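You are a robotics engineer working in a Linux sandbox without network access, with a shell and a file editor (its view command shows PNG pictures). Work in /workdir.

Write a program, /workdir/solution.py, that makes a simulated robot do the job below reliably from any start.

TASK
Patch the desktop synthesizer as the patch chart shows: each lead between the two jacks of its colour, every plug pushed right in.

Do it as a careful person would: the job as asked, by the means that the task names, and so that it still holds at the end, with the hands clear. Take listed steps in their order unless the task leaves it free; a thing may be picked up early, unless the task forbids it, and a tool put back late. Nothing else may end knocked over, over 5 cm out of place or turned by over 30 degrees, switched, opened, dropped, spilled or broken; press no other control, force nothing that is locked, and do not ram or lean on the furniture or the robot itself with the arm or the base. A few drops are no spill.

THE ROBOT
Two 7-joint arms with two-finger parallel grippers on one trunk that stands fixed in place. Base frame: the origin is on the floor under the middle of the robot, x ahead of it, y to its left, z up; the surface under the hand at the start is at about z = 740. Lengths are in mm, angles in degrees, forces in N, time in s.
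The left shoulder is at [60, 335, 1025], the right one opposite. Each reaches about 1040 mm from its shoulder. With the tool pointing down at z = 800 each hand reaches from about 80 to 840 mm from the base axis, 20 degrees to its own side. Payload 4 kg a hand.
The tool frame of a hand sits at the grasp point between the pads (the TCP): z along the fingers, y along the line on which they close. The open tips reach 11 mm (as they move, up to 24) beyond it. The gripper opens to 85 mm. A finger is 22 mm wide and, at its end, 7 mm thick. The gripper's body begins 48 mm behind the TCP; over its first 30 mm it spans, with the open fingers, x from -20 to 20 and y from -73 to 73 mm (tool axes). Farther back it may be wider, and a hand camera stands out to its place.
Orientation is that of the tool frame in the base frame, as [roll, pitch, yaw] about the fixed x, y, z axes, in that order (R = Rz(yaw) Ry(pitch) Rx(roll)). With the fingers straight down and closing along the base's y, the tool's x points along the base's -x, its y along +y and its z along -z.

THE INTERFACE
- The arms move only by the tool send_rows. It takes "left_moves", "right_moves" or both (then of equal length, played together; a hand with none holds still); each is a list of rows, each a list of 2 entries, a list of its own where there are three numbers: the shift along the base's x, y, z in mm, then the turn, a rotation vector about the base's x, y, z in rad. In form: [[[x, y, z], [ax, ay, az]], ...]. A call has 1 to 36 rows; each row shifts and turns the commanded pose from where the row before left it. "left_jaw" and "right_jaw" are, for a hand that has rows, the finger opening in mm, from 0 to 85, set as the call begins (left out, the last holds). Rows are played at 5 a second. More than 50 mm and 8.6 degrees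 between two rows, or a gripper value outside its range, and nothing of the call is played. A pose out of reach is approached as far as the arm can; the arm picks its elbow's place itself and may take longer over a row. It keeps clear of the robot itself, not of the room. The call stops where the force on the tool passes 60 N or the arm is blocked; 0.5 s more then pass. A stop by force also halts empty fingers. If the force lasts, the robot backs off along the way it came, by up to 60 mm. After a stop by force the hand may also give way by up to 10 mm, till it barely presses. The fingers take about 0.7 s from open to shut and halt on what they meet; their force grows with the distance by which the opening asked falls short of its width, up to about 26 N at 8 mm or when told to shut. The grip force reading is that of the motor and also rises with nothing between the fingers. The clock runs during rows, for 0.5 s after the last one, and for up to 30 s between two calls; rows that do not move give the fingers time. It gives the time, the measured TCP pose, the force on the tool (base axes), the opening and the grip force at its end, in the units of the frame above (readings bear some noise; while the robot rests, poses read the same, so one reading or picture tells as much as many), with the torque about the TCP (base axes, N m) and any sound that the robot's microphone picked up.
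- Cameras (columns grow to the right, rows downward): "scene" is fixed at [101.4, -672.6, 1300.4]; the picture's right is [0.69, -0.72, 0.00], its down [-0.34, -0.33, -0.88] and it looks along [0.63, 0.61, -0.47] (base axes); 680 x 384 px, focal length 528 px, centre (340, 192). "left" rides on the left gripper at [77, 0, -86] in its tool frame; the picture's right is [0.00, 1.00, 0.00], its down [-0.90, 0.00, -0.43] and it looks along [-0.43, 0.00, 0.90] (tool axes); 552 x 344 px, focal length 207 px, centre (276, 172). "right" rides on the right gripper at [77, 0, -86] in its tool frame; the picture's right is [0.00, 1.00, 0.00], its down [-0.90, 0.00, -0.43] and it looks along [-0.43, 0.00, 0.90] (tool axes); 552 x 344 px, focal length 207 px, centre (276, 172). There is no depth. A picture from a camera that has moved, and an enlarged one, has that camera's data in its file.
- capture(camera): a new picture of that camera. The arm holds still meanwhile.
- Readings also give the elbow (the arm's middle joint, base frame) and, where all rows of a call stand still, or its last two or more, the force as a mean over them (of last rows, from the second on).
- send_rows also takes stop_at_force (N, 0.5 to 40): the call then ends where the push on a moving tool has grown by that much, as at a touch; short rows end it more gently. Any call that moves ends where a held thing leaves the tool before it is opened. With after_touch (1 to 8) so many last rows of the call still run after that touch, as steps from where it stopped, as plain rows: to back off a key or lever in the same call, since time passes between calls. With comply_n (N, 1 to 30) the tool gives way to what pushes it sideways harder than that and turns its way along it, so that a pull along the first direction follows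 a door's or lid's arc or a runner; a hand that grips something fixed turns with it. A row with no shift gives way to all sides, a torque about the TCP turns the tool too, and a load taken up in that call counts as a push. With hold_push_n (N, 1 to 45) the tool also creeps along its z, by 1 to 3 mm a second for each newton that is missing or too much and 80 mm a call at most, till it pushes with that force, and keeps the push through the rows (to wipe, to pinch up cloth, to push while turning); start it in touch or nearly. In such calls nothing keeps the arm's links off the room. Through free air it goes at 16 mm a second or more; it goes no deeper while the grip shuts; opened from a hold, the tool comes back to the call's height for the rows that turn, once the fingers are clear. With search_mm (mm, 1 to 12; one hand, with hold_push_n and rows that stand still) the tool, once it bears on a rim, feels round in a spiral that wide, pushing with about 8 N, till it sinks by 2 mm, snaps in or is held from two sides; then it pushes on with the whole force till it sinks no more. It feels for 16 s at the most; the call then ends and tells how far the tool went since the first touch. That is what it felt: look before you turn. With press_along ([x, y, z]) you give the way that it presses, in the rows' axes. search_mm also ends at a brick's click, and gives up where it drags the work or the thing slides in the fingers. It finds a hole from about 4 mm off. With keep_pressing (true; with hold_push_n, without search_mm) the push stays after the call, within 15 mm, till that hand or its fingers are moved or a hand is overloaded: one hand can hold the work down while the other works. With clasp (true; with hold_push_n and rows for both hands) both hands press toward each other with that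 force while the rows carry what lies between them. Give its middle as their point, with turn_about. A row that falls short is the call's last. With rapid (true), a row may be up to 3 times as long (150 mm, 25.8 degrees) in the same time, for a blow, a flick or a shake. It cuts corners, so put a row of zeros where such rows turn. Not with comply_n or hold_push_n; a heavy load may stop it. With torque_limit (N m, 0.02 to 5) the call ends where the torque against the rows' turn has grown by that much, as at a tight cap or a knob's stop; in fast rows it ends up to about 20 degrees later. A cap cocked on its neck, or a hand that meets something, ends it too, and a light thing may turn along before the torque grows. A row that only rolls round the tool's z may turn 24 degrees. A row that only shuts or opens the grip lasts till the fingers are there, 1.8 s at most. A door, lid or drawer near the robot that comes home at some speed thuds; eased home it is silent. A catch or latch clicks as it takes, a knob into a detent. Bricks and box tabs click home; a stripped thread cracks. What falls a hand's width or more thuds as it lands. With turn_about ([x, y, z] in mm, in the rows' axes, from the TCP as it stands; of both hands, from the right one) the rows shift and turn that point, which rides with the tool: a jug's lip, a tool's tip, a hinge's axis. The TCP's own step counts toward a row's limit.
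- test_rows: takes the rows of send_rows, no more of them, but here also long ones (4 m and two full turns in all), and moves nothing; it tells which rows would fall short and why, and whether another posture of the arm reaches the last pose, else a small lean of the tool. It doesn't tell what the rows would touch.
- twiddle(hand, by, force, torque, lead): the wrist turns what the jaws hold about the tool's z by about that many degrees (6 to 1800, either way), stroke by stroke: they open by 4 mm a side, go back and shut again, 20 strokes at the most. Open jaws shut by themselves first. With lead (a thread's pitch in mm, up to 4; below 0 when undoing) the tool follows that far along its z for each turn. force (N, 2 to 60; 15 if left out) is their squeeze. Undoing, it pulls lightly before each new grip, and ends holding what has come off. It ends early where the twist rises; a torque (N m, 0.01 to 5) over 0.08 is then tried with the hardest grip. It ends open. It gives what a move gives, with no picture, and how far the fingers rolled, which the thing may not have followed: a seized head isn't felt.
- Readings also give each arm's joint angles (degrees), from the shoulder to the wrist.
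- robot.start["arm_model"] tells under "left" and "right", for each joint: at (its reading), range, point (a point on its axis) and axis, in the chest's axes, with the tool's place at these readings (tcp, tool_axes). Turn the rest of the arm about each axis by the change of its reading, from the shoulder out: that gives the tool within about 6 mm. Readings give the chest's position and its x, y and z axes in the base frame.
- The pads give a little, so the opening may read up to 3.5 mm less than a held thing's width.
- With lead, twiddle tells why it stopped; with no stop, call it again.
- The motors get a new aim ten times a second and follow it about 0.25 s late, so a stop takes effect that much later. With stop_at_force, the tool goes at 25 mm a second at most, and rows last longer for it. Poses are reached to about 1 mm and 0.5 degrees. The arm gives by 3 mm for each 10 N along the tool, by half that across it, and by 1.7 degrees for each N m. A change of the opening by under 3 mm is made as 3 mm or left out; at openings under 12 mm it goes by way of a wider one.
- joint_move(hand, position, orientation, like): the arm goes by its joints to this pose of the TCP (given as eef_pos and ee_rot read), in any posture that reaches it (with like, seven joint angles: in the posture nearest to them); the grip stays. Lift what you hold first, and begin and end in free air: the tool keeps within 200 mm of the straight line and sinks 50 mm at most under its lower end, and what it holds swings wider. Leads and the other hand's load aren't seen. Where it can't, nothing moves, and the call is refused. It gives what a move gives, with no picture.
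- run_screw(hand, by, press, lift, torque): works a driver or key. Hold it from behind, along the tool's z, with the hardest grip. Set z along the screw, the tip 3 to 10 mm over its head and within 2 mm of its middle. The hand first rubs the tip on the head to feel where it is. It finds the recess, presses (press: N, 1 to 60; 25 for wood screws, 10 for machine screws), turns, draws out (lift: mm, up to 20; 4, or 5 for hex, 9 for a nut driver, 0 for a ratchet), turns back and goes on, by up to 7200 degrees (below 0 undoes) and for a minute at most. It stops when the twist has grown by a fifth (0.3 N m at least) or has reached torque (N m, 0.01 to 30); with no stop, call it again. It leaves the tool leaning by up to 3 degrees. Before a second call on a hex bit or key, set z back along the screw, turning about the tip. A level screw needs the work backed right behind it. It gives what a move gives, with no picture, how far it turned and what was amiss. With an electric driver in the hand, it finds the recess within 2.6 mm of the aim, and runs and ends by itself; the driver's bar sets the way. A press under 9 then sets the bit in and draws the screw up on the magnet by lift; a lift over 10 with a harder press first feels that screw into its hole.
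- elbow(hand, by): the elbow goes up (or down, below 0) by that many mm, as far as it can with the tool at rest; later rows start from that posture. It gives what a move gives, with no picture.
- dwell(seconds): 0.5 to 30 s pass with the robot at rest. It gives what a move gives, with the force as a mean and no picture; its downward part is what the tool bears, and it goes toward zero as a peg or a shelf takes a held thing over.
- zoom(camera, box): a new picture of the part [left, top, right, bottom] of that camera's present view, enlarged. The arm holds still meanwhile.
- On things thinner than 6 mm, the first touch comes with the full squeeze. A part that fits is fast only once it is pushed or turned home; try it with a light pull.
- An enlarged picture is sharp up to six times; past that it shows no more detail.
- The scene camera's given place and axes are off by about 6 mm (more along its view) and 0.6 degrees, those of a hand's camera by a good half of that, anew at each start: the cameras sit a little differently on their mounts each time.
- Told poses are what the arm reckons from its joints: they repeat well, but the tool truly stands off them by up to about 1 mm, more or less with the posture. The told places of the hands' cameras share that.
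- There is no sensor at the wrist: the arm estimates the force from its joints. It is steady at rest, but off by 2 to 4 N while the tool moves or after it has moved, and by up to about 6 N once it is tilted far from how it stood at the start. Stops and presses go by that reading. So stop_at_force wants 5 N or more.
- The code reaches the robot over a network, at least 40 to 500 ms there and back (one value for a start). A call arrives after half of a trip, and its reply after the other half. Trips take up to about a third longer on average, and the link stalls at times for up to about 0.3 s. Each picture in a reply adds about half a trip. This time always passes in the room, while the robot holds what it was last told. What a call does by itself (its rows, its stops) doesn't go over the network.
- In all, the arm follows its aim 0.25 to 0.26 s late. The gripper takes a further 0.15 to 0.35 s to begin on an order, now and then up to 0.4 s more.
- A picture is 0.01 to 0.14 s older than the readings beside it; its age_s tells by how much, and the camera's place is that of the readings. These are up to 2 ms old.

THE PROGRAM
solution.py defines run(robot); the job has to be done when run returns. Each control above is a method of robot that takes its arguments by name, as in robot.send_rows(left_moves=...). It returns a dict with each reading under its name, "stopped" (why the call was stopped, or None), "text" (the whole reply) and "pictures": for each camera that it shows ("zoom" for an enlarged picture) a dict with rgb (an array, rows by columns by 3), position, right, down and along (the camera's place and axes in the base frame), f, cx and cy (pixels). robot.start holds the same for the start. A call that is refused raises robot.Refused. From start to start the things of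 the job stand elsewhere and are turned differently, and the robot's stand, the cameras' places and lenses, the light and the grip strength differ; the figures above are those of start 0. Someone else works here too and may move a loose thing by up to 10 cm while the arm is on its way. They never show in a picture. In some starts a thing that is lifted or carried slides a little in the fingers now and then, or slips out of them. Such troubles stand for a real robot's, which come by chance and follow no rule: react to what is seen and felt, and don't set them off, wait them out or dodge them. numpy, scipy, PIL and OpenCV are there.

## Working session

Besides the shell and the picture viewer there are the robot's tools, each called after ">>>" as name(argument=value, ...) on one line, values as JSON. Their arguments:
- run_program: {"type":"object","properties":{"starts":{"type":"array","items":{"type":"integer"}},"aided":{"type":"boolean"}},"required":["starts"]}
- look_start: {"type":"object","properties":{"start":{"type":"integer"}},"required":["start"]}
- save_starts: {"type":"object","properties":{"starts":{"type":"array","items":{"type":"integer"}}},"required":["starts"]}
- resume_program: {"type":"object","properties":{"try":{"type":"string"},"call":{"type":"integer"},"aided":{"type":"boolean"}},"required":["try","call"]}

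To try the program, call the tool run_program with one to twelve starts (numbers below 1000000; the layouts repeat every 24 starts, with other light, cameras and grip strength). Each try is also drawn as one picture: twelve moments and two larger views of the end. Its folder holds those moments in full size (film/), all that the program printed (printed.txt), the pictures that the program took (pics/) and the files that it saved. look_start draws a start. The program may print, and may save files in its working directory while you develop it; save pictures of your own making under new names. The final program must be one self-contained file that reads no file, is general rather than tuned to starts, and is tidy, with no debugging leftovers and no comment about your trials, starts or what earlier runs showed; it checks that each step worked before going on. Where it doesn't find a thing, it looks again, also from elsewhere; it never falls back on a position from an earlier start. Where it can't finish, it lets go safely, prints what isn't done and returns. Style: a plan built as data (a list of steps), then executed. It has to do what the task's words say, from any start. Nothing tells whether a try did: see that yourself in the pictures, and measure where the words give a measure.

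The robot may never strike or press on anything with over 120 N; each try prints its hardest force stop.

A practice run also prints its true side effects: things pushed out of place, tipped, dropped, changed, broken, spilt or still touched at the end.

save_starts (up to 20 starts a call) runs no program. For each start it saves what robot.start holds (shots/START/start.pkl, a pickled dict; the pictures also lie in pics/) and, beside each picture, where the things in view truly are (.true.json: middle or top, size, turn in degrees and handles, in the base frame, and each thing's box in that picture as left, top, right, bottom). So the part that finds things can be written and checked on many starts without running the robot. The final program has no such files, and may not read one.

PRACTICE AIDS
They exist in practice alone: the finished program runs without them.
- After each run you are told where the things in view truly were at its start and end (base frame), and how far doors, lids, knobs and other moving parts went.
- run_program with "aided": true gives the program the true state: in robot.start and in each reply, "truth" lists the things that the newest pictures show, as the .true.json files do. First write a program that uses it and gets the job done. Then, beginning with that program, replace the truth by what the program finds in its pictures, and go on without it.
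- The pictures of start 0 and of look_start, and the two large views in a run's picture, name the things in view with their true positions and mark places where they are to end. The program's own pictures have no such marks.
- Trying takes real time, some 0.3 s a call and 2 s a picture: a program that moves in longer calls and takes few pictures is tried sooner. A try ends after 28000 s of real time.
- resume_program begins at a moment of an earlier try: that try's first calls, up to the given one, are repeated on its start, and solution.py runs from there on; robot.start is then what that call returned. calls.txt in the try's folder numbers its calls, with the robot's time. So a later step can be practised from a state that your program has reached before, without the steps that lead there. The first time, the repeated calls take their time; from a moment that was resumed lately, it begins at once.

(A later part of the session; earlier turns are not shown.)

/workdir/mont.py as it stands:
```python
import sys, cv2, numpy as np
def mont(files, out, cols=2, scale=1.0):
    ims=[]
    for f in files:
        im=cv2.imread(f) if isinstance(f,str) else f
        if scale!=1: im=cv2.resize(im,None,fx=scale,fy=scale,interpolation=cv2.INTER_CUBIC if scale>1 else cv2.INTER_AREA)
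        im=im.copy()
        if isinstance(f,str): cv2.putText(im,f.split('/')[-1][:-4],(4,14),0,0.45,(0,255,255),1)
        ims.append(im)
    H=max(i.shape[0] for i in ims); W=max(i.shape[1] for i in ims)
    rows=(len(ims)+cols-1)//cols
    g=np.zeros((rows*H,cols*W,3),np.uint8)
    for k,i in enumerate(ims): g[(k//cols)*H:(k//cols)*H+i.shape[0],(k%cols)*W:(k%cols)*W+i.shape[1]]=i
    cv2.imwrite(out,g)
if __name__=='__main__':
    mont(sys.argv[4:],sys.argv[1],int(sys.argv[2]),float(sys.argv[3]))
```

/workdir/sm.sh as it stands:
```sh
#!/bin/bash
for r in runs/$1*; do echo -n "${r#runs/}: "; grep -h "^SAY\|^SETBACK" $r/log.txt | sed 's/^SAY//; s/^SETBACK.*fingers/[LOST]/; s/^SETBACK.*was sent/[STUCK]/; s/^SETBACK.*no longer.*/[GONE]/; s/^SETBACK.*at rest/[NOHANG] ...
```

>>> run_program(starts=[264,265,267,269,272,273,275,276,266,271,274,277])

```text
start 264: the program ran to its end; ended at 666 s after 336 calls; force stops 0; side effects: none; picture: runs/052_start264/film.png
truly, at the start (base frame, mm): red synth lead middle [660.0, -328.0, 756.0]; red patch plug middle [640.0, -220.0, 760.0], turned -178.0 degrees; red patch plug middle [678.0, -220.0, 760.0], turned 0.0 degrees; blue synth lead middle [730.0, 365.0, 756.0]; blue patch plug middle [712.0, 256.0, 760.0], turned 178.0 degrees; blue patch plug middle [750.0, 257.0, 760.0], turned 2.0 degrees; yellow synth lead middle [812.0, -327.0, 756.0]; yellow patch plug middle [792.0, -219.0, 760.0], turned -178.0 degrees; yellow patch plug middle [830.0, -219.0, 760.0], turned 0.0 degrees; green synth lead middle [578.0, 363.0, 756.0]; green patch plug middle [560.0, 255.0, 760.0], turned 178.0 degrees; green patch plug middle [598.0, 255.0, 760.0], turned 3.0 degrees; orange synth lead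 middle [806.0, 365.0, 756.0]; orange patch plug middle [788.0, 257.0, 760.0], turned 179.0 degrees; orange patch plug middle [826.0, 257.0, 760.0], turned 3.0 degrees; purple synth lead middle [736.0, -328.0, 756.0]
truly, at the end (base frame, mm): red synth lead middle [691.0, 29.0, 832.0]; red patch plug middle [683.0, -35.0, 809.0], turned 19.0 degrees; red patch plug middle [634.0, 105.0, 809.0], turned -178.0 degrees; blue synth lead middle [692.0, -50.0, 839.0]; blue patch plug middle [684.0, -105.0, 809.0], turned -177.0 degrees; blue patch plug middle [635.0, -35.0, 809.0], turned -42.0 degrees; yellow synth lead middle [696.0, 93.0, 834.0]; yellow patch plug middle [682.0, 106.0, 809.0], turned 38.0 degrees; yellow patch plug middle [634.0, 140.0, 809.0], turned 149.0 degrees; green synth lead middle [711.0, 122.0, 865.0]; green patch plug middle [683.0, 36.0, 809.0], turned 179.0 degrees; green patch plug middle [634.0, 175.0, 809.0], turned -22.0 degrees; orange synth lead middle [705.0, 9.0, 858.0]; orange patch plug middle [635.0, 35.0, 809.0], turned 3.0 degrees; orange patch plug middle [684.0, -70.0, 809.0], turned 175.0 degrees; purple synth lead middle [696.0, -78.0, 829.0]
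All leads are patched.

start 265: the program ran to its end; ended at 791 s after 393 calls; force stops 0; side effects: patch orange b is still touched; picture: runs/052_start265/film.png
truly, at the start (base frame, mm): red synth lead middle [657.0, -328.0, 756.0]; red patch plug middle [638.0, -220.0, 760.0], turned -179.0 degrees; red patch plug middle [676.0, -220.0, 760.0], turned -1.0 degrees; blue synth lead middle [733.0, 365.0, 756.0]; blue patch plug middle [714.0, 257.0, 760.0], turned 178.0 degrees; blue patch plug middle [752.0, 257.0, 760.0], turned 1.0 degrees; yellow synth lead middle [809.0, -328.0, 756.0]; yellow patch plug middle [790.0, -220.0, 760.0], turned -179.0 degrees; yellow patch plug middle [828.0, -220.0, 760.0], turned -1.0 degrees; green synth lead middle [581.0, 365.0, 756.0]; green patch plug middle [562.0, 257.0, 760.0], turned 177.0 degrees; green patch plug middle [600.0, 257.0, 760.0], turned 2.0 degrees; orange synth lead middle [809.0, 365.0, 756.0]; orange patch plug middle [790.0, 257.0, 760.0], turned 178.0 degrees; orange patch plug middle [828.0, 257.0, 760.0], turned 2.0 degrees; purple synth lead middle [733.0, -328.0, 756.0]
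truly, at the end (base frame, mm): red synth lead middle [691.0, 28.0, 834.0]; red patch plug middle [683.0, -34.0, 809.0], turned 18.0 degrees; red patch plug middle [635.0, 106.0, 809.0], turned -177.0 degrees; blue synth lead middle [697.0, -48.0, 851.0]; blue patch plug middle [683.0, -104.0, 809.0], turned 179.0 degrees; blue patch plug middle [635.0, -34.0, 809.0], turned -23.0 degrees; yellow synth lead middle [697.0, 94.0, 826.0]; yellow patch plug middle [683.0, 106.0, 810.0], turned 0.0 degrees; yellow patch plug middle [635.0, 141.0, 809.0], turned -177.0 degrees; green synth lead middle [711.0, 120.0, 855.0]; green patch plug middle [683.0, 36.0, 809.0], turned -179.0 degrees; green patch plug middle [635.0, 176.0, 809.0], turned -21.0 degrees; orange synth lead middle [698.0, -1.0, 924.0]; orange patch plug middle [635.0, 36.0, 809.0], turned 1.0 degrees; orange patch plug middle [683.0, -69.0, 954.0], turned 178.0 degrees; purple synth lead middle [692.0, -74.0, 830.0]
Setback: the orange plug did not go into its jack
CRASH RuntimeError('dev time limit')

start 267: the program ran to its end; ended at 651 s after 360 calls; force stops 0; side effects: none; picture: runs/052_start267/film.png
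truly, at the start (base frame, mm): red synth lead middle [644.0, -259.0, 756.0]; red patch plug middle [626.0, -150.0, 760.0], turned -179.0 degrees; red patch plug middle [664.0, -150.0, 760.0], turned -1.0 degrees; blue synth lead middle [724.0, 434.0, 756.0]; blue patch plug middle [705.0, 325.0, 760.0], turned 177.0 degrees; blue patch plug middle [742.0, 325.0, 760.0], turned 1.0 degrees; yellow synth lead middle [796.0, -259.0, 756.0]; yellow patch plug middle [778.0, -151.0, 760.0], turned -179.0 degrees; yellow patch plug middle [816.0, -151.0, 760.0], turned -1.0 degrees; green synth lead middle [572.0, 434.0, 756.0]; green patch plug middle [553.0, 326.0, 760.0], turned 177.0 degrees; green patch plug middle [590.0, 326.0, 760.0], turned 2.0 degrees; orange synth lead middle [800.0, 433.0, 756.0]; orange patch plug middle [781.0, 325.0, 760.0], turned 178.0 degrees; orange patch plug middle [818.0, 325.0, 760.0], turned 2.0 degrees; purple synth lead middle [720.0, -259.0, 756.0]
truly, at the end (base frame, mm): red synth lead middle [679.0, 97.0, 831.0]; red patch plug middle [672.0, 35.0, 809.0], turned 21.0 degrees; red patch plug middle [625.0, 175.0, 809.0], turned -173.0 degrees; blue synth lead middle [683.0, 31.0, 844.0]; blue patch plug middle [671.0, -35.0, 809.0], turned -161.0 degrees; blue patch plug middle [624.0, 35.0, 809.0], turned -19.0 degrees; yellow synth lead middle [691.0, 165.0, 827.0]; yellow patch plug middle [672.0, 175.0, 809.0], turned 19.0 degrees; yellow patch plug middle [625.0, 210.0, 809.0], turned 177.0 degrees; green synth lead middle [701.0, 190.0, 858.0]; green patch plug middle [672.0, 105.0, 809.0], turned -179.0 degrees; green patch plug middle [625.0, 245.0, 809.0], turned -19.0 degrees; orange synth lead middle [696.0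, 76.0, 859.0]; orange patch plug middle [624.0, 105.0, 809.0], turned -15.0 degrees; orange patch plug middle [672.0, 0.0, 809.0], turned 175.0 degrees; purple synth lead middle [683.0, -6.0, 828.0]
All leads are patched.

start 269: the program ran to its end; ended at 696 s after 372 calls; force stops 0; side effects: patch pink b is still touched; picture: runs/052_start269/film.png
truly, at the start (base frame, mm): red synth lead middle [648.0, -310.0, 756.0]; red patch plug middle [629.0, -202.0, 760.0], turned -179.0 degrees; red patch plug middle [667.0, -202.0, 760.0], turned -1.0 degrees; blue synth lead middle [724.0, 382.0, 756.0]; blue patch plug middle [705.0, 274.0, 760.0], turned 178.0 degrees; blue patch plug middle [743.0, 274.0, 760.0], turned 1.0 degrees; yellow synth lead middle [800.0, -310.0, 756.0]; yellow patch plug middle [781.0, -202.0, 760.0], turned -179.0 degrees; yellow patch plug middle [819.0, -202.0, 760.0], turned -1.0 degrees; green synth lead middle [572.0, 382.0, 756.0]; green patch plug middle [553.0, 274.0, 760.0], turned 177.0 degrees; green patch plug middle [591.0, 274.0, 760.0], turned 2.0 degrees; orange synth lead middle [800.0, 382.0, 756.0]; orange patch plug middle [781.0, 274.0, 760.0], turned 178.0 degrees; orange patch plug middle [819.0, 274.0, 760.0], turned 2.0 degrees; purple synth lead middle [724.0, -310.0, 756.0]
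truly, at the end (base frame, mm): red synth lead middle [681.0, 51.0, 836.0]; red patch plug middle [674.0, -16.0, 809.0], turned 23.0 degrees; red patch plug middle [626.0, 124.0, 809.0], turned 178.0 degrees; blue synth lead middle [724.0, 382.0, 756.0]; blue patch plug middle [705.0, 274.0, 760.0], turned 179.0 degrees; blue patch plug middle [743.0, 274.0, 760.0], turned 1.0 degrees; yellow synth lead middle [687.0, 108.0, 837.0]; yellow patch plug middle [674.0, 124.0, 809.0], turned 0.0 degrees; yellow patch plug middle [626.0, 159.0, 809.0], turned 177.0 degrees; green synth lead middle [698.0, 133.0, 880.0]; green patch plug middle [674.0, 54.0, 809.0], turned -180.0 degrees; green patch plug middle [626.0, 194.0, 809.0], turned -44.0 degrees; orange synth lead middle [800.0, 382.0, 756.0]; orange patch plug middle [781.0, 274.0, 760.0], turned 179.0 degrees; orange patch plug middle [819.0, 274.0, 760.0], turned 1.0 degrees; purple synth lead middle [685.0, -59.0, 830.0]
Setback: the pink plug did not go into its jack
Setback: the pink plug did not go into its jack
CRASH RuntimeError('dev time limit')

start 272: the program ran to its end; ended at 646 s after 327 calls; force stops 0; side effects: none; picture: runs/052_start272/film.png
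truly, at the start (base frame, mm): red synth lead middle [648.0, -126.0, 756.0]; red patch plug middle [634.0, -17.0, 760.0], turned 179.0 degrees; red patch plug middle [672.0, -18.0, 760.0], turned -3.0 degrees; blue synth lead middle [755.0, 563.0, 756.0]; blue patch plug middle [731.0, 455.0, 760.0], turned 175.0 degrees; blue patch plug middle [769.0, 454.0, 760.0], turned -1.0 degrees; yellow synth lead middle [800.0, -132.0, 756.0]; yellow patch plug middle [786.0, -24.0, 760.0], turned 179.0 degrees; yellow patch plug middle [824.0, -25.0, 760.0], turned -3.0 degrees; green synth lead middle [603.0, 569.0, 756.0]; green patch plug middle [579.0, 462.0, 760.0], turned 175.0 degrees; green patch plug middle [617.0, 460.0, 760.0], turned 0.0 degrees; orange synth lead middle [831.0, 559.0, 756.0]; orange patch plug middle [807.0, 452.0, 760.0], turned 176.0 degrees; orange patch plug middle [845.0, 450.0, 760.0], turned -1.0 degrees; purple synth lead middle [724.0, -129.0, 756.0]
truly, at the end (base frame, mm): red synth lead middle [699.0, 229.0, 832.0]; red patch plug middle [687.0, 166.0, 809.0], turned 20.0 degrees; red patch plug middle [645.0, 309.0, 809.0], turned -179.0 degrees; blue synth lead middle [718.0, 688.0, 743.0]; blue patch plug middle [530.0, 666.0, 749.0], turned 42.0 degrees; blue patch plug middle [897.0, 748.0, 746.0], turned 108.0 degrees; yellow synth lead middle [718.0, 319.0, 835.0]; yellow patch plug middle [693.0, 306.0, 809.0], turned 42.0 degrees; yellow patch plug middle [647.0, 343.0, 809.0], turned -172.0 degrees; green synth lead middle [626.0, 291.0, 845.0]; green patch plug middle [690.0, 236.0, 809.0], turned 178.0 degrees; green patch plug middle [648.0, 378.0, 809.0], turned -88.0 degrees; orange synth lead middle [958.0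, 851.0, 693.0]; orange patch plug middle [942.0, 706.0, 746.0], turned 172.0 degrees; purple synth lead middle [695.0, 124.0, 830.0]; purple patch plug middle [682.0, 62.0, 809.0], turned 16.0 degrees
Setback: the green plug did not go into its jack
Setback: the green plug did not go into its jack
Setback: the blue plug is no longer where it was seen
Setback: the orange plug is no longer where it was seen
Setback: the orange plug is no longer where it was seen
CRASH RuntimeError('dev time limit')

start 273: the program ran to its end; ended at 746 s after 414 calls; force stops 0; side effects: patch blue a is still touched; picture: runs/052_start273/film.png
truly, at the start (base frame, mm): red synth lead middle [662.0, -301.0, 756.0]; red patch plug middle [643.0, -193.0, 760.0], turned -179.0 degrees; red patch plug middle [681.0, -193.0, 760.0], turned -1.0 degrees; blue synth lead middle [738.0, 391.0, 756.0]; blue patch plug middle [719.0, 283.0, 760.0], turned 179.0 degrees; blue patch plug middle [757.0, 283.0, 760.0], turned 1.0 degrees; yellow synth lead middle [815.0, -301.0, 756.0]; yellow patch plug middle [795.0, -193.0, 760.0], turned -179.0 degrees; yellow patch plug middle [833.0, -193.0, 760.0], turned -1.0 degrees; green synth lead middle [586.0, 391.0, 756.0]; green patch plug middle [567.0, 283.0, 760.0], turned 179.0 degrees; green patch plug middle [605.0, 283.0, 760.0], turned 1.0 degrees; orange synth lead middle [814.0, 391.0, 756.0]; orange patch plug middle [795.0, 283.0, 760.0], turned 179.0 degrees; orange patch plug middle [833.0, 283.0, 760.0], turned 1.0 degrees; purple synth lead middle [739.0, -301.0, 756.0]
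truly, at the end (base frame, mm): red synth lead middle [689.0, 54.0, 832.0]; red patch plug middle [688.0, -8.0, 809.0], turned 15.0 degrees; red patch plug middle [640.0, 133.0, 809.0], turned 168.0 degrees; blue synth lead middle [678.0, -73.0, 952.0]; blue patch plug middle [688.0, -177.0, 946.0], turned -154.0 degrees; blue patch plug middle [640.0, -7.0, 809.0], turned -26.0 degrees; yellow synth lead middle [709.0, 127.0, 836.0]; yellow patch plug middle [688.0, 133.0, 809.0], turned 10.0 degrees; yellow patch plug middle [640.0, 168.0, 809.0], turned -169.0 degrees; green synth lead middle [716.0, 145.0, 870.0]; green patch plug middle [688.0, 63.0, 809.0], turned -179.0 degrees; green patch plug middle [640.0, 203.0, 809.0], turned -25.0 degrees; orange synth lead middle [814.0, 391.0, 756.0]; orange patch plug middle [795.0, 283.0, 760.0], turned 179.0 degrees; orange patch plug middle [833.0, 283.0, 760.0], turned 1.0 degrees; purple synth lead middle [695.0, -57.0, 831.0]
Setback: the red plug did not go into its jack
Setback: the red plug did not go into its jack
CRASH RuntimeError('dev time limit')

start 275: the program ran to its end; ended at 744 s after 406 calls; force stops 0; side effects: none; picture: runs/052_start275/film.png
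truly, at the start (base frame, mm): red synth lead middle [661.0, -314.0, 756.0]; red patch plug middle [638.0, -206.0, 760.0], turned -176.0 degrees; red patch plug middle [675.0, -205.0, 760.0], turned 1.0 degrees; blue synth lead middle [711.0, 381.0, 756.0]; blue patch plug middle [696.0, 273.0, 760.0], turned 180.0 degrees; blue patch plug middle [734.0, 274.0, 760.0], turned 4.0 degrees; yellow synth lead middle [812.0, -308.0, 756.0]; yellow patch plug middle [789.0, -200.0, 760.0], turned -177.0 degrees; yellow patch plug middle [827.0, -199.0, 760.0], turned 1.0 degrees; green synth lead middle [559.0, 376.0, 756.0]; green patch plug middle [544.0, 267.0, 760.0], turned 180.0 degrees; green patch plug middle [582.0, 268.0, 760.0], turned 5.0 degrees; orange synth lead middle [787.0, 384.0, 756.0]; orange patch plug middle [772.0, 275.0, 760.0], turned -179.0 degrees; orange patch plug middle [810.0, 277.0, 760.0], turned 4.0 degrees; purple synth lead middle [737.0, -311.0, 756.0]
truly, at the end (base frame, mm): red synth lead middle [679.0, 45.0, 834.0]; red patch plug middle [675.0, -19.0, 809.0], turned 24.0 degrees; red patch plug middle [622.0, 119.0, 809.0], turned -178.0 degrees; blue synth lead middle [688.0, -32.0, 835.0]; blue patch plug middle [678.0, -89.0, 809.0], turned 180.0 degrees; blue patch plug middle [628.0, -21.0, 809.0], turned -21.0 degrees; yellow synth lead middle [685.0, 114.0, 832.0]; yellow patch plug middle [670.0, 121.0, 809.0], turned 17.0 degrees; yellow patch plug middle [621.0, 154.0, 809.0], turned 171.0 degrees; green synth lead middle [699.0, 136.0, 862.0]; green patch plug middle [673.0, 51.0, 809.0], turned -179.0 degrees; green patch plug middle [620.0, 189.0, 809.0], turned -21.0 degrees; orange synth lead middle [697.0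, 22.0, 859.0]; orange patch plug middle [625.0, 49.0, 809.0], turned -23.0 degrees; orange patch plug middle [677.0, -54.0, 809.0], turned 179.0 degrees; purple synth lead middle [689.0, -60.0, 828.0]
Setback: the hanging white plug was not seen at rest
Setback: the hanging white plug was not seen at rest
Setback: the hanging white plug was not seen at rest
All leads are patched.

start 276: the program ran to its end; ended at 738 s after 389 calls; force stops 0; side effects: none; picture: runs/052_start276/film.png
truly, at the start (base frame, mm): red synth lead middle [649.0, -312.0, 756.0]; red patch plug middle [629.0, -204.0, 760.0], turned -178.0 degrees; red patch plug middle [667.0, -204.0, 760.0], turned 0.0 degrees; blue synth lead middle [721.0, 381.0, 756.0]; blue patch plug middle [703.0, 272.0, 760.0], turned 178.0 degrees; blue patch plug middle [741.0, 272.0, 760.0], turned 2.0 degrees; yellow synth lead middle [801.0, -312.0, 756.0]; yellow patch plug middle [781.0, -204.0, 760.0], turned -178.0 degrees; yellow patch plug middle [819.0, -203.0, 760.0], turned -1.0 degrees; green synth lead middle [569.0, 380.0, 756.0]; green patch plug middle [551.0, 271.0, 760.0], turned 178.0 degrees; green patch plug middle [589.0, 272.0, 760.0], turned 3.0 degrees; orange synth lead middle [797.0, 381.0, 756.0]; orange patch plug middle [779.0, 273.0, 760.0], turned 179.0 degrees; orange patch plug middle [817.0, 273.0, 760.0], turned 2.0 degrees; purple synth lead middle [725.0, -312.0, 756.0]
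truly, at the end (base frame, mm): red synth lead middle [678.0, 46.0, 832.0]; red patch plug middle [673.0, -19.0, 809.0], turned 15.0 degrees; red patch plug middle [624.0, 121.0, 809.0], turned -177.0 degrees; blue synth lead middle [721.0, 381.0, 756.0]; blue patch plug middle [703.0, 272.0, 760.0], turned -180.0 degrees; blue patch plug middle [741.0, 272.0, 760.0], turned 0.0 degrees; yellow synth lead middle [690.0, 113.0, 830.0]; yellow patch plug middle [672.0, 122.0, 809.0], turned 37.0 degrees; yellow patch plug middle [624.0, 156.0, 809.0], turned 177.0 degrees; green synth lead middle [701.0, 132.0, 862.0]; green patch plug middle [673.0, 52.0, 809.0], turned -178.0 degrees; green patch plug middle [624.0, 191.0, 810.0], turned -20.0 degrees; orange synth lead middle [797.0, 381.0, 756.0]; orange patch plug middle [779.0, 273.0, 760.0], turned 180.0 degrees; orange patch plug middle [817.0, 273.0, 760.0], turned 1.0 degrees; purple synth lead middle [686.0, -62.0, 830.0]
Setback: the pink plug did not go into its jack
Setback: the pink plug did not go into its jack
Setback: a hand did not get where it was sent
Setback: a hand did not get where it was sent
Setback: a hand did not get where it was sent
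Setback: a hand did not get where it was sent
CRASH RuntimeError('dev time limit')

start 266: the program ran to its end; ended at 754 s after 381 calls; force stops 0; side effects: none; picture: runs/052_start266/film.png
truly, at the start (base frame, mm): red synth lead middle [651.0, -215.0, 756.0]; red patch plug middle [635.0, -106.0, 760.0], turned 180.0 degrees; red patch plug middle [673.0, -107.0, 760.0], turned -2.0 degrees; blue synth lead middle [748.0, 475.0, 756.0]; blue patch plug middle [726.0, 368.0, 760.0], turned 176.0 degrees; blue patch plug middle [764.0, 367.0, 760.0], turned 0.0 degrees; yellow synth lead middle [803.0, -219.0, 756.0]; yellow patch plug middle [787.0, -110.0, 760.0], turned 180.0 degrees; yellow patch plug middle [825.0, -112.0, 760.0], turned -3.0 degrees; green synth lead middle [596.0, 480.0, 756.0]; green patch plug middle [574.0, 372.0, 760.0], turned 176.0 degrees; green patch plug middle [612.0, 371.0, 760.0], turned 1.0 degrees; orange synth lead middle [824.0, 473.0, 756.0]; orange patch plug middle [802.0, 365.0, 760.0], turned 177.0 degrees; orange patch plug middle [840.0, 364.0, 760.0], turned 0.0 degrees; purple synth lead middle [727.0, -217.0, 756.0]
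truly, at the end (base frame, mm): red synth lead middle [697.0, 140.0, 834.0]; red patch plug middle [686.0, 78.0, 809.0], turned 20.0 degrees; red patch plug middle [642.0, 220.0, 809.0], turned -179.0 degrees; blue synth lead middle [692.0, 61.0, 842.0]; blue patch plug middle [684.0, 8.0, 809.0], turned 178.0 degrees; blue patch plug middle [638.0, 80.0, 809.0], turned -20.0 degrees; yellow synth lead middle [703.0, 218.0, 836.0]; yellow patch plug middle [690.0, 218.0, 809.0], turned 21.0 degrees; yellow patch plug middle [643.0, 255.0, 809.0], turned 166.0 degrees; green synth lead middle [718.0, 232.0, 859.0]; green patch plug middle [688.0, 148.0, 809.0], turned -179.0 degrees; green patch plug middle [644.0, 290.0, 809.0], turned -23.0 degrees; orange synth lead middle [711.0, 115.0, 856.0]; orange patch plug middle [640.0, 150.0, 809.0], turned -42.0 degrees; orange patch plug middle [685.0, 43.0, 809.0], turned 178.0 degrees; purple synth lead middle [690.0, 29.0, 830.0]
Setback: the orange plug did not go into its jack
All leads are patched.

start 271: the program ran to its end; ended at 764 s after 412 calls; force stops 0; side effects: patch pink a on the floor; patch pink b on the floor; picture: runs/052_start271/film.png
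truly, at the start (base frame, mm): red synth lead middle [667.0, -307.0, 756.0]; red patch plug middle [647.0, -199.0, 760.0], turned -178.0 degrees; red patch plug middle [685.0, -198.0, 760.0], turned 0.0 degrees; blue synth lead middle [735.0, 387.0, 756.0]; blue patch plug middle [718.0, 278.0, 760.0], turned 178.0 degrees; blue patch plug middle [756.0, 279.0, 760.0], turned 2.0 degrees; yellow synth lead middle [819.0, -305.0, 756.0]; yellow patch plug middle [799.0, -197.0, 760.0], turned -178.0 degrees; yellow patch plug middle [837.0, -197.0, 760.0], turned 0.0 degrees; green synth lead middle [583.0, 385.0, 756.0]; green patch plug middle [566.0, 276.0, 760.0], turned 178.0 degrees; green patch plug middle [604.0, 277.0, 760.0], turned 3.0 degrees; orange synth lead middle [811.0, 387.0, 756.0]; orange patch plug middle [794.0, 279.0, 760.0], turned 179.0 degrees; orange patch plug middle [832.0, 279.0, 760.0], turned 3.0 degrees; purple synth lead middle [743.0, -306.0, 756.0]
truly, at the end (base frame, mm): red synth lead middle [697.0, 53.0, 838.0]; red patch plug middle [690.0, -13.0, 809.0], turned 22.0 degrees; red patch plug middle [640.0, 127.0, 809.0], turned -180.0 degrees; blue synth lead middle [701.0, -12.0, 834.0]; blue patch plug middle [691.0, -83.0, 809.0], turned -176.0 degrees; blue patch plug middle [642.0, -13.0, 809.0], turned -1.0 degrees; yellow synth lead middle [705.0, 116.0, 827.0]; yellow patch plug middle [688.0, 127.0, 809.0], turned -3.0 degrees; yellow patch plug middle [640.0, 162.0, 809.0], turned 178.0 degrees; green synth lead middle [705.0, 135.0, 892.0]; green patch plug middle [689.0, 57.0, 809.0], turned 180.0 degrees; green patch plug middle [640.0, 197.0, 809.0], turned -35.0 degrees; orange synth lead middle [711.0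, 23.0, 845.0]; orange patch plug middle [641.0, 57.0, 809.0], turned -43.0 degrees; orange patch plug middle [690.0, -48.0, 809.0], turned 177.0 degrees; purple synth lead middle [704.0, -57.0, 829.0]
Setback: the pink plug did not go into its jack
Setback: the pink plug did not go into its jack
Setback: a hand did not get where it was sent
Setback: a hand did not get where it was sent
Setback: a hand did not get where it was sent
Setback: a hand did not get where it was sent
Not done: pink

start 274: the program ran to its end; ended at 798 s after 440 calls; force stops 0; side effects: patch blue a is still touched; patch blue b is still touched; picture: runs/052_start274/film.png
truly, at the start (base frame, mm): red synth lead middle [658.0, -226.0, 756.0]; red patch plug middle [638.0, -118.0, 760.0], turned -178.0 degrees; red patch plug middle [676.0, -118.0, 760.0], turned 0.0 degrees; blue synth lead middle [727.0, 467.0, 756.0]; blue patch plug middle [709.0, 358.0, 760.0], turned 178.0 degrees; blue patch plug middle [747.0, 359.0, 760.0], turned 2.0 degrees; yellow synth lead middle [810.0, -225.0, 756.0]; yellow patch plug middle [790.0, -117.0, 760.0], turned -178.0 degrees; yellow patch plug middle [828.0, -116.0, 760.0], turned 0.0 degrees; green synth lead middle [575.0, 465.0, 756.0]; green patch plug middle [557.0, 357.0, 760.0], turned 178.0 degrees; green patch plug middle [595.0, 357.0, 760.0], turned 3.0 degrees; orange synth lead middle [803.0, 468.0, 756.0]; orange patch plug middle [785.0, 359.0, 760.0], turned 179.0 degrees; orange patch plug middle [823.0, 360.0, 760.0], turned 3.0 degrees; purple synth lead middle [734.0, -226.0, 756.0]
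truly, at the end (base frame, mm): red synth lead middle [687.0, 135.0, 837.0]; red patch plug middle [681.0, 68.0, 809.0], turned 12.0 degrees; red patch plug middle [631.0, 207.0, 809.0], turned 172.0 degrees; blue synth lead middle [694.0, -6.0, 1025.0]; blue patch plug middle [684.0, -102.0, 946.0], turned -143.0 degrees; blue patch plug middle [633.0, 69.0, 953.0], turned -43.0 degrees; yellow synth lead middle [693.0, 199.0, 834.0]; yellow patch plug middle [679.0, 208.0, 809.0], turned 22.0 degrees; yellow patch plug middle [631.0, 242.0, 809.0], turned 166.0 degrees; green synth lead middle [611.0, 196.0, 854.0]; green patch plug middle [680.0, 137.0, 809.0], turned -175.0 degrees; green patch plug middle [631.0, 277.0, 809.0], turned -144.0 degrees; orange synth lead middle [803.0, 468.0, 756.0]; orange patch plug middle [785.0, 359.0, 760.0], turned -179.0 degrees; orange patch plug middle [823.0, 360.0, 760.0], turned 1.0 degrees; purple synth lead middle [696.0, 23.0, 830.0]
Setback: the green plug did not go into its jack
Setback: the green plug did not go into its jack
Setback: the green plug did not go into its jack
Setback: the blue plug did not go into its jack
Setback: the blue plug did not go into its jack
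CRASH RuntimeError('dev time limit')

start 277: the program ran to its end; ended at 759 s after 414 calls; force stops 0; side effects: patch green a is still touched; patch green b is still touched; picture: runs/052_start277/film.png
truly, at the start (base frame, mm): red synth lead middle [663.0, -334.0, 756.0]; red patch plug middle [642.0, -226.0, 760.0], turned -178.0 degrees; red patch plug middle [680.0, -226.0, 760.0], turned 0.0 degrees; blue synth lead middle [727.0, 360.0, 756.0]; blue patch plug middle [710.0, 251.0, 760.0], turned 179.0 degrees; blue patch plug middle [748.0, 252.0, 760.0], turned 2.0 degrees; yellow synth lead middle [815.0, -332.0, 756.0]; yellow patch plug middle [794.0, -224.0, 760.0], turned -178.0 degrees; yellow patch plug middle [832.0, -223.0, 760.0], turned 0.0 degrees; green synth lead middle [575.0, 357.0, 756.0]; green patch plug middle [558.0, 249.0, 760.0], turned 178.0 degrees; green patch plug middle [596.0, 249.0, 760.0], turned 3.0 degrees; orange synth lead middle [803.0, 361.0, 756.0]; orange patch plug middle [786.0, 252.0, 760.0], turned 179.0 degrees; orange patch plug middle [824.0, 253.0, 760.0], turned 3.0 degrees; purple synth lead middle [739.0, -333.0, 756.0]
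truly, at the end (base frame, mm): red synth lead middle [695.0, 23.0, 840.0]; red patch plug middle [684.0, -40.0, 809.0], turned 22.0 degrees; red patch plug middle [634.0, 99.0, 809.0], turned -176.0 degrees; blue synth lead middle [727.0, 360.0, 756.0]; blue patch plug middle [710.0, 251.0, 760.0], turned -180.0 degrees; blue patch plug middle [749.0, 252.0, 760.0], turned 1.0 degrees; yellow synth lead middle [697.0, 88.0, 833.0]; yellow patch plug middle [682.0, 100.0, 809.0], turned -4.0 degrees; yellow patch plug middle [633.0, 134.0, 809.0], turned 154.0 degrees; green synth lead middle [522.0, -43.0, 1116.0]; green patch plug middle [514.0, -86.0, 1199.0], turned -173.0 degrees; green patch plug middle [515.0, -44.0, 932.0], turned -160.0 degrees; orange synth lead middle [803.0, 361.0, 756.0]; orange patch plug middle [786.0, 252.0, 760.0], turned -180.0 degrees; orange patch plug middle [824.0, 253.0, 760.0], turned 2.0 degrees; purple synth lead middle [695.0, -80.0, 828.0]
Setback: the white plug did not go into its jack
Setback: the white plug did not go into its jack
Setback: the green plug did not go into its jack
Setback: a plug of the green lead is not in the fingers
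CRASH RuntimeError('dev time limit')
```

```bash
cd /workdir; ./sm.sh 052 1600; head -1 runs/052_start277/log.txt
```

```text
052_start264:  yel 10 pS3 h-0.1 yer 11 pS4 h-0.3 pul 7 pS-3 h-0.1 pur 11 pS3 h-0.3 rel 9 pS1 h-0.3 rer 10 pS5 h-0.5 whr 4 (10.8) pS0 h-0.3 whl 2 (8.7) pS-1 h0.5 grl 11 pS2 h0.1 grr 6 pS-4 h-0.4 pir 10 pS3 h-0.3 pil 1 (2.5) 2 (6.7) px3 pS-1 h0.0 bll 8 px4 pS-4 h0.3 blr 9 pS2 h-0.5 orl 3 (3.4) 10 px1 pS-4 h0.2 orr 9 pS1 h-0.4 

052_start265:  yel 8 pS1 h0.1 yer 4 (5.9) 3 (5.6) 2 (2.3) 5 (6.2) px8 pS2 h1.9 RE px2 px2 h0.7 pul 9 pS4 h-0.2 pur 10 pS4 h-0.1 rel 9 pS3 h-0.2 rer 10 pS4 h-0.4 whr 10 pS6 h0.0 whl 9 pS2 h0.0 grl 11 pS4 h0.0 grr 8 pS4 h-0.3 pir 8 pS2 h-0.3 pil 4 (6.1) px6 pS0 h0.4 bll 9 pS2 h0.0 blr 2 (7.6) pS-2 h-0.4 orl 12 pS2 h0.0 orr 3 (4.9) 3 (4.8) 0 (0.3) 3 (4.4) 1 (0.9) 1 (3.5) 1 (1.3) 3 (3.9) 0 (0.2) 3 (4.4) 1 (1.4) 0 (0.3) 0 (0.4) 0 (0.4) 0 (0.4) [NOHOLE] 

052_start266:  yel 9 pS1 h0.1 yer 10 pS5 h-0.5 pul 8 pS1 h0.2 pur 10 pS3 h-0.2 rel 9 pS0 h0.7 RE px1 px-2 h3.1 AGAIN -18 0 POP rel 9 pS0 h0.1 rer 10 pS5 h-0.3 whr 5 (10.4) pS5 h-0.4 whl 9 pS2 h0.3 grl 3 (9.4) pS-4 h0.0 grr 8 pS3 h-0.2 pir 6 (8.1) pS8 h0.3 pil 4 (7.3) pS0 h1.3 RE px0 px0 h0.2 bll 1 (8.1) pS2 h0.1 blr 8 pS2 h-0.1 orl 0 (5.4) 7 (7.7) 6 (7.0) 8 (8.2) [NOHOLE] orl 8 pS-2 h0.3 orr 8 pS2 h0.0 

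052_start267:  yel 9 pS4 h-0.4 yer 8 pS2 h1.9 RE px2 px0 h3.0 AGAIN -18 0 POP yer 9 pS1 h-0.3 pul 9 pS2 h-0.3 pur 10 pS1 h-0.8 rel 10 pS4 h-0.2 rer 11 pS1 h-0.9 whr 11 pS3 h-0.3 whl 9 pS0 h0.1 grl 3 (3.1) 10 pS3 h-0.2 grr 8 pS2 h-0.4 pir 9 pS3 h-0.5 pil 2 (3.1) 4 (7.1) px5 pS-1 h0.6 bll 2 (2.3) 10 pS2 h-0.1 blr 1 (0.9) 8 pS1 h-0.6 orl 2 (2.3) 10 pS4 h-0.4 orr 8 pS2 h-0.3 

052_start269:  yel 7 pS3 h-0.2 yer 10 pS3 h-0.4 pul 7 pS2 h-0.2 pur 10 pS3 h-0.2 rel 8 pS0 h0.1 rer 7 px3 pS-1 h-0.3 whr 10 pS4 h-0.3 whl 6 pS-5 h-0.2 grl -1 (-0.7) -1 (-0.6) 8 pS2 h-0.3 grr 10 pS4 h-0.5 pir 9 pS5 h-0.4 pil 1 (4.4) 1 (5.1) 2 (4.9) 4 (5.6) 1 (5.3) 3 (5.4) 1 (1.5) 2 (1.7) 2 (2.4) 3 (3.0) 2 (2.8) 3 (3.5) 4 (4.0) 4 (4.7) 5 (5.0) [NOHOLE] pil 5 (5.1) 4 (5.1) 5 (5.3) 5 (5.0) 4 (5.1) 5 (5.4) 5 (5.2) 4 (5.5) 5 (5.7) 5 (5.4) 6 (5.9) 6 (5.9) 6 (6.4) 6 (6.4) 6 (6.4) [NOHOLE] 

052_start271:  yel 9 pS-1 h0.1 yer 11 pS4 h1.7 RE px1 px1 h2.5 AGAIN -18 0 POP yer 7 pS-1 h-0.7 pul 9 pS0 h0.0 pur 10 pS2 h-0.8 rel 8 pS1 h-0.4 rer 2 (5.2) 9 px7 pS-1 h-0.4 whr 10 pS2 h-0.3 whl 10 pS1 h0.5 grl 11 pS-1 h-0.4 grr 8 pS3 h-1.0 pir 9 pS5 h-0.8 FORCED 13 [NOHOLE] FORCED 13 [NOHOLE] UNPLUG 9 POP [STUCK] [STUCK] [STUCK] [STUCK] THUD bll 12 pS-1 h-0.5 blr 2 (8.5) pS-1 h-0.3 swing 5 orl 9 pS2 h-0.4 orr 9 pS2 h-0.3 

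052_start272:  yel 8 pS2 h0.2 yer 11 pS1 h-0.2 pul 9 pS3 h-0.4 pur 10 pS2 h-0.1 rel 9 pS0 h-0.1 rer 10 pS2 h0.1 whr 10 pS1 h0.3 whl 8 pS1 h0.3 grl 3 (6.0) px3 px-1 h? AGAIN -18 0 grl 9 px2 px-3 h? AGAIN 20 0 grl 18 [NOHOLE] grl 18 [NOHOLE] grl 10 pS3 h-0.2 grr 8 px2 pS-3 h0.1 pir 10 pS3 h0.4 pil 4 (6.9) px6 pS0 h2.4 RE px2 px-1 h0.7 [GONE] [GONE] [GONE] 

052_start273:  yel 7 pS2 h-0.1 yer 3 (10.0) pS3 h-0.3 pul 1 (1.1) 8 pS1 h-0.2 pur 4 (3.7) 11 pS2 h-0.1 rel 0 (5.8) 7 (7.3) 6 (7.2) 7 (7.8) 6 (7.2) 6 (7.7) 7 (7.7) 6 (5.9) 6 (7.2) 7 (7.8) 7 (8.0) [NOHOLE] rel -1 (-1.3) -2 (-1.6) -1 (-1.3) -1 (-1.4) -1 (-0.9) -1 (-1.4) -1 (-1.6) 5 (5.6) 6 (6.3) -1 (-1.4) -1 (-1.1) -1 (-1.0) -1 (-0.7) -1 (-0.5) -1 (-0.3) [NOHOLE] rel 8 pS3 h0.0 rer 10 pS0 h-0.4 whr 12 pS2 h-0.5 whl 8 pS3 h0.1 grl 10 pS0 h-0.2 grr 10 pS1 h-0.4 pir 10 pS2 h-0.7 pil 10 pS1 h1.6 RE px1 px0 h0.2 bll 10 pS3 h-0.2 

052_start274:  yel 1 (0.9) 8 pS2 h-0.2 yer 8 pS2 h0.1 pul 1 (0.7) 8 pS3 h-0.2 pur 6 pS-4 h-0.3 rel 10 pS3 h-0.3 rer 9 pS0 h0.0 whr 7 pS-4 h0.0 whl 10 pS4 h0.3 FORCED 0 [NOHOLE] FORCED 0 [NOHOLE] grl 2 (5.6) 8 (8.2) [NOHOLE] grl 8 pS4 h-0.5 grr 8 pS0 h0.2 pir 9 pS0 h0.6 pil 8 pS4 h-0.2 bll 1 (4.2) 1 (4.9) 0 (0.3) 1 (1.3) 0 (0.4) 0 (0.4) 0 (0.4) 5 (5.3) 0 (0.7) 1 (4.6) 0 (0.7) 0 (0.4) 0 (0.5) 0 (0.2) 0 (0.5) [NOHOLE] bll 0 (0.4) 4 (4.8) 0 (0.3) 1 (0.5) 0 (0.3) 0 (0.3) 0 (0.5) 4 (5.0) 0 (0.6) 1 (1.6) 0 (0.5) 0 (0.5) 0 (0.6) 0 (0.6) 1 (0.8) [NOHOLE] 

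052_start275:  yel 7 pS-5 h0.6 yer 9 pS2 h-0.3 pul 8 pS0 h-0.2 pur 10 pS2 h-0.4 rel 8 pS3 h0.0 rer 10 pS3 h-0.4 [NOHANG] [NOHANG] [NOHANG] whr 10 pS3 h0.0 whl 8 pS1 h0.8 RE px1 px0 h0.4 grl 10 pS0 h-0.1 grr 8 pS1 h-0.3 pir 8 pS3 h-0.4 pil 4 (10.4) px4 pS0 h0.1 bll 11 pS0 h-0.4 blr 7 pS1 h0.0 orl 3 (7.0) pS-4 h0.1 orr -2 (2.6) -1 (5.1) -1 (-0.1) 6 (6.8) px9 pS-1 h2.5 RE px2 px0 h-2.5 

052_start276:  yel 1 (7.6) pS-2 h0.4 yer 10 pS3 h-1.0 pul 1 (8.2) pS-4 h0.1 pur 12 pS3 h-0.3 rel 9 pS2 h0.0 rer 11 pS4 h-0.7 whr 11 pS4 h-0.2 whl 9 pS2 h0.4 grl 3 (6.6) pS-6 h0.6 grr 11 pS5 h-0.5 pir 10 pS3 h0.4 pil 2 (5.3) 6 (7.6) 4 (4.5) 5 (7.4) 4 (7.3) 6 (7.0) 3 (3.1) 3 (3.4) 6 (6.6) 4 (3.7) 4 (3.9) 4 (4.2) 4 (5.0) 5 (5.3) 6 (6.2) [NOHOLE] pil 6 (6.3) px9 px3 h? AGAIN -18 0 pil 10 px10 px5 h? AGAIN 20 0 pil 14 px10 px7 h? AGAIN -10 -13 pil 17 [NOHOLE] UNPLUG 9 POP [STUCK] [STUCK] [STUCK] [STUCK] 

052_start277:  yel 9 pS2 h0.1 yer 7 px4 pS-1 h-0.5 pul 8 pS1 h0.1 pur 4 (10.1) pS0 h-0.1 rel 9 pS0 h0.0 rer 11 pS3 h-0.2 whr 3 (9.8) pS-2 h0.0 whl 0 (0.1) 0 (0.6) 0 (0.8) 1 (1.2) 1 (1.8) 2 (2.3) 2 (3.1) 3 (3.4) 3 (4.3) 4 (4.7) 4 (5.0) 5 (5.8) 6 (6.8) 7 (7.1) 7 (8.3) [NOHOLE] whl 8 px-2 px-2 h? AGAIN -18 0 whl 20 [NOHOLE] UNPLUG 3 POP whr 1 (1.2) 9 pS3 h-0.5 whl 9 pS3 h0.1 grl 4 (3.7) 4 (4.1) 4 (4.0) 4 (4.6) 4 (4.8) 4 (4.9) 5 (4.9) 5 (5.2) 5 (5.1) 5 (5.5) 6 (6.0) 6 (6.6) 6 (7.1) 7 (7.6) 7 (8.2) [NOHOLE] grl 8 px6 px0 h-1.7 h? RE [LOST] swing 6 

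cwd /workdir/runs/052_start277 277
```

```bash
cd /workdir; cat dv.py; sed -n 1,120p s1_vision.py
```

```text
import os,sys,pickle,cv2,numpy as np
_d=os.getcwd(); os.chdir('/workdir/v'); sys.path.insert(0,'/workdir')
import solution as S
os.chdir(_d)
from mont import mont
def views(run):
    out=[]
    with open(f'/workdir/runs/{run}/views.pkl','rb') as f:
        while True:
            try: e=pickle.load(f)
            except EOFError: break
            pic=dict(e['pic'],rgb=cv2.imdecode(e['png'],1))
            v=S.View(pic,e['hand'],e['poses'][e['hand']],np.r_[e['mount'],0,0,0][:9]); v.e=e; v.n=len(out); out.append(v)
    return out
def bgr(v,gain=1.0):
    im=np.clip(v.rgb[:,:,::-1]*gain,0,255).astype(np.uint8).copy(); cv2.putText(im,f"{v.n} {v.hand} {v.e['step']}",(4,14),0,0.5,(0,255,255),1); return im
def papers(V):
    return {v.hand:r[1] for v in V[2:8] for r in [S.read_chart(v)] if r}
if __name__=='__main__':
    run,cols,scale=sys.argv[1],int(sys.argv[2]),float(sys.argv[3]); V=views(run)
    idx=[k for a in sys.argv[4:] for k in (range(*map(int,a.split(':'))) if ':' in a else [int(a)]) if k<len(V)]
    mont([bgr(V[k]) for k in idx],'/workdir/v/a.png',cols,scale)
"""Patches the desktop synthesizer as its patch chart shows.

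One hand lifts a lead by a plug, the other catches the plug that dangles, and each
pushes its plug into the jack that the chart marks with the lead's colour.
Lengths are in mm, angles in degrees, forces in N.
"""
from collections import Counter, namedtuple
from functools import partial

import cv2
import numpy as np
from scipy.optimize import least_squares
from scipy.spatial.transform import Rotation, Slerp

UP = np.array([0., 0., 1.])

# The synthesizer: jacks about its middle, front row first, each row from the left.
JACKS = np.array([[x, 157.5 - 35 * column, 0] for x in (-60, -12) for column in range(10)])
PANEL_OVER_BOARD, PANEL_OVER_TABLE = 46.0, 60.0
PANEL_GUESS = np.array([700., 80., 800.])

# A plug, measured from the middle of its body.
RADIUS, HALF_BODY, PIN = 6.0, 12.0, 14.0
TO_TIP = HALF_BODY + PIN

# The inner corner of an open fingertip on the camera's side, in the tool's axes.
OPEN_FINGERTIP = np.array([11., 41.4, 7.4])

# The chart: where it draws the jacks, on a sheet of 400 by 300, and its inks relative to the paper.
CHART_JACKS = np.array([[57.3 + 31.75 * column, v] for v in (178.5, 133) for column in range(10)])
INKS = {'white': (1.02, 1.04, 1.06), 'green': (.25, .68, .35), 'yellow': (1.01, .88, .22),
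        'red': (.87, .26, .24), 'pink': (1.04, .64, .86), 'orange': (1.01, .56, .22),
        'purple': (.57, .34, .82), 'blue': (.24, .42, .89)}
UNUSED_JACK = (.58, .59, .58)
PAPER_OVER_PANEL = np.array([3.22, 3.09, 2.82])

Plug = namedtuple('Plug', 'centre axis score')


# ---------------------------------------------------------------- geometry

def unit(v):
    v = np.asarray(v, float)
    return v / np.linalg.norm(v, axis=-1, keepdims=True)


def ramp(x, low, high):
    return np.clip((x - low) / (high - low), 0, 1)


def about_z(angle):
    return Rotation.from_euler('z', angle, degrees=True).as_matrix()


def heading(angle):
    return about_z(angle)[:, 0]


def bearing(v):
    return float(np.degrees(np.arctan2(v[1], v[0])))


def grid(centre, yaw, half_x, half_y, step):
    """Level grid of points about a centre."""
    x, y = (np.arange(-round(h / step), round(h / step) + 1) * step for h in (half_x, half_y))
    local = np.stack(np.broadcast_arrays(x[:, None], y[None, :], 0.), -1)
    return np.asarray(centre) + local @ about_z(yaw).T


class View:
    """A picture with its camera, corrected by an error: shift and turn on its mount, shift of its hand."""

    def __init__(self, picture, hand, tool, error):
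        self.rgb = picture['rgb'].astype(np.float32)
        self.hand, self.tool, self.f = hand, tool, picture['f']
        self.middle = np.array([picture['cx'], picture['cy']])
        self.told = (np.array(picture['position'], float),
                     np.stack([picture['right'], picture['down'], picture['along']], 1))
        self.correct(error)

    def correct(self, error):
        eye, axes = self.told
        self.eye = eye + axes @ error[:3] + error[6:]
        self.axes = axes @ Rotation.from_rotvec(error[3:6], degrees=True).as_matrix()

    def project(self, points):
        q = (np.asarray(points) - self.eye) @ self.axes
        return self.middle + self.f * q[..., :2] / np.maximum(q[..., 2:], 1e-3)

    def rays(self, pixels):
        q = (np.asarray(pixels) - self.middle) / self.f
        return unit(np.concatenate([q, np.ones_like(q[..., :1])], -1) @ self.axes.T)

    def sample(self, points, image=None):
        """The picture's values at these places; NaN outside it."""
        image = self.rgb if image is None else image
        pixels = np.clip(self.project(points) - 0.5, -9, 9999).astype(np.float32)
        count = pixels[..., 0].size
        block = np.resize(pixels, (-(-count // 1024), 1024, 2))
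        values = cv2.remap(image, block, None, cv2.INTER_LINEAR, borderValue=(np.nan,) * 4)
        return values.reshape(-1, image.shape[2])[:count].reshape(*pixels.shape[:-1], -1)


# ---------------------------------------------------------------- the synthesizer

def find_panel(views):
    """Rough middle and yaw of a dark panel between two red cheeks, or None."""
    best, pose = 1.3, None
    for yaw in range(-14, 15, 2):
        points = grid(PANEL_GUESS, yaw, 260, 480, 2.)
        red, dark = [], []
        for view in views:
            rgb = view.sample(points)
            light = rgb.sum(-1) + 10
            red.append(ramp(rgb[..., 0] / light, 0.45, 0.55))
            dark.append(ramp(light / np.nanpercentile(light, 90), 0.75, 0.6)
                        * ramp(np.ptp(rgb, axis=-1) / (rgb.max(-1) + 5), 0.5, 0.4))
        red, dark = (np.nan_to_num(np.fmax.reduce(np.array(m))) for m in (red, dark))
        cheek = cv2.blur(red, (4, 94)) - 0.5 * cv2.blur(red, (4, 120))
        score = 2 * np.minimum(np.roll(cheek, 92, 1), np.roll(cheek, -92, 1)) + cv2.blur(dark, (176, 94))
```

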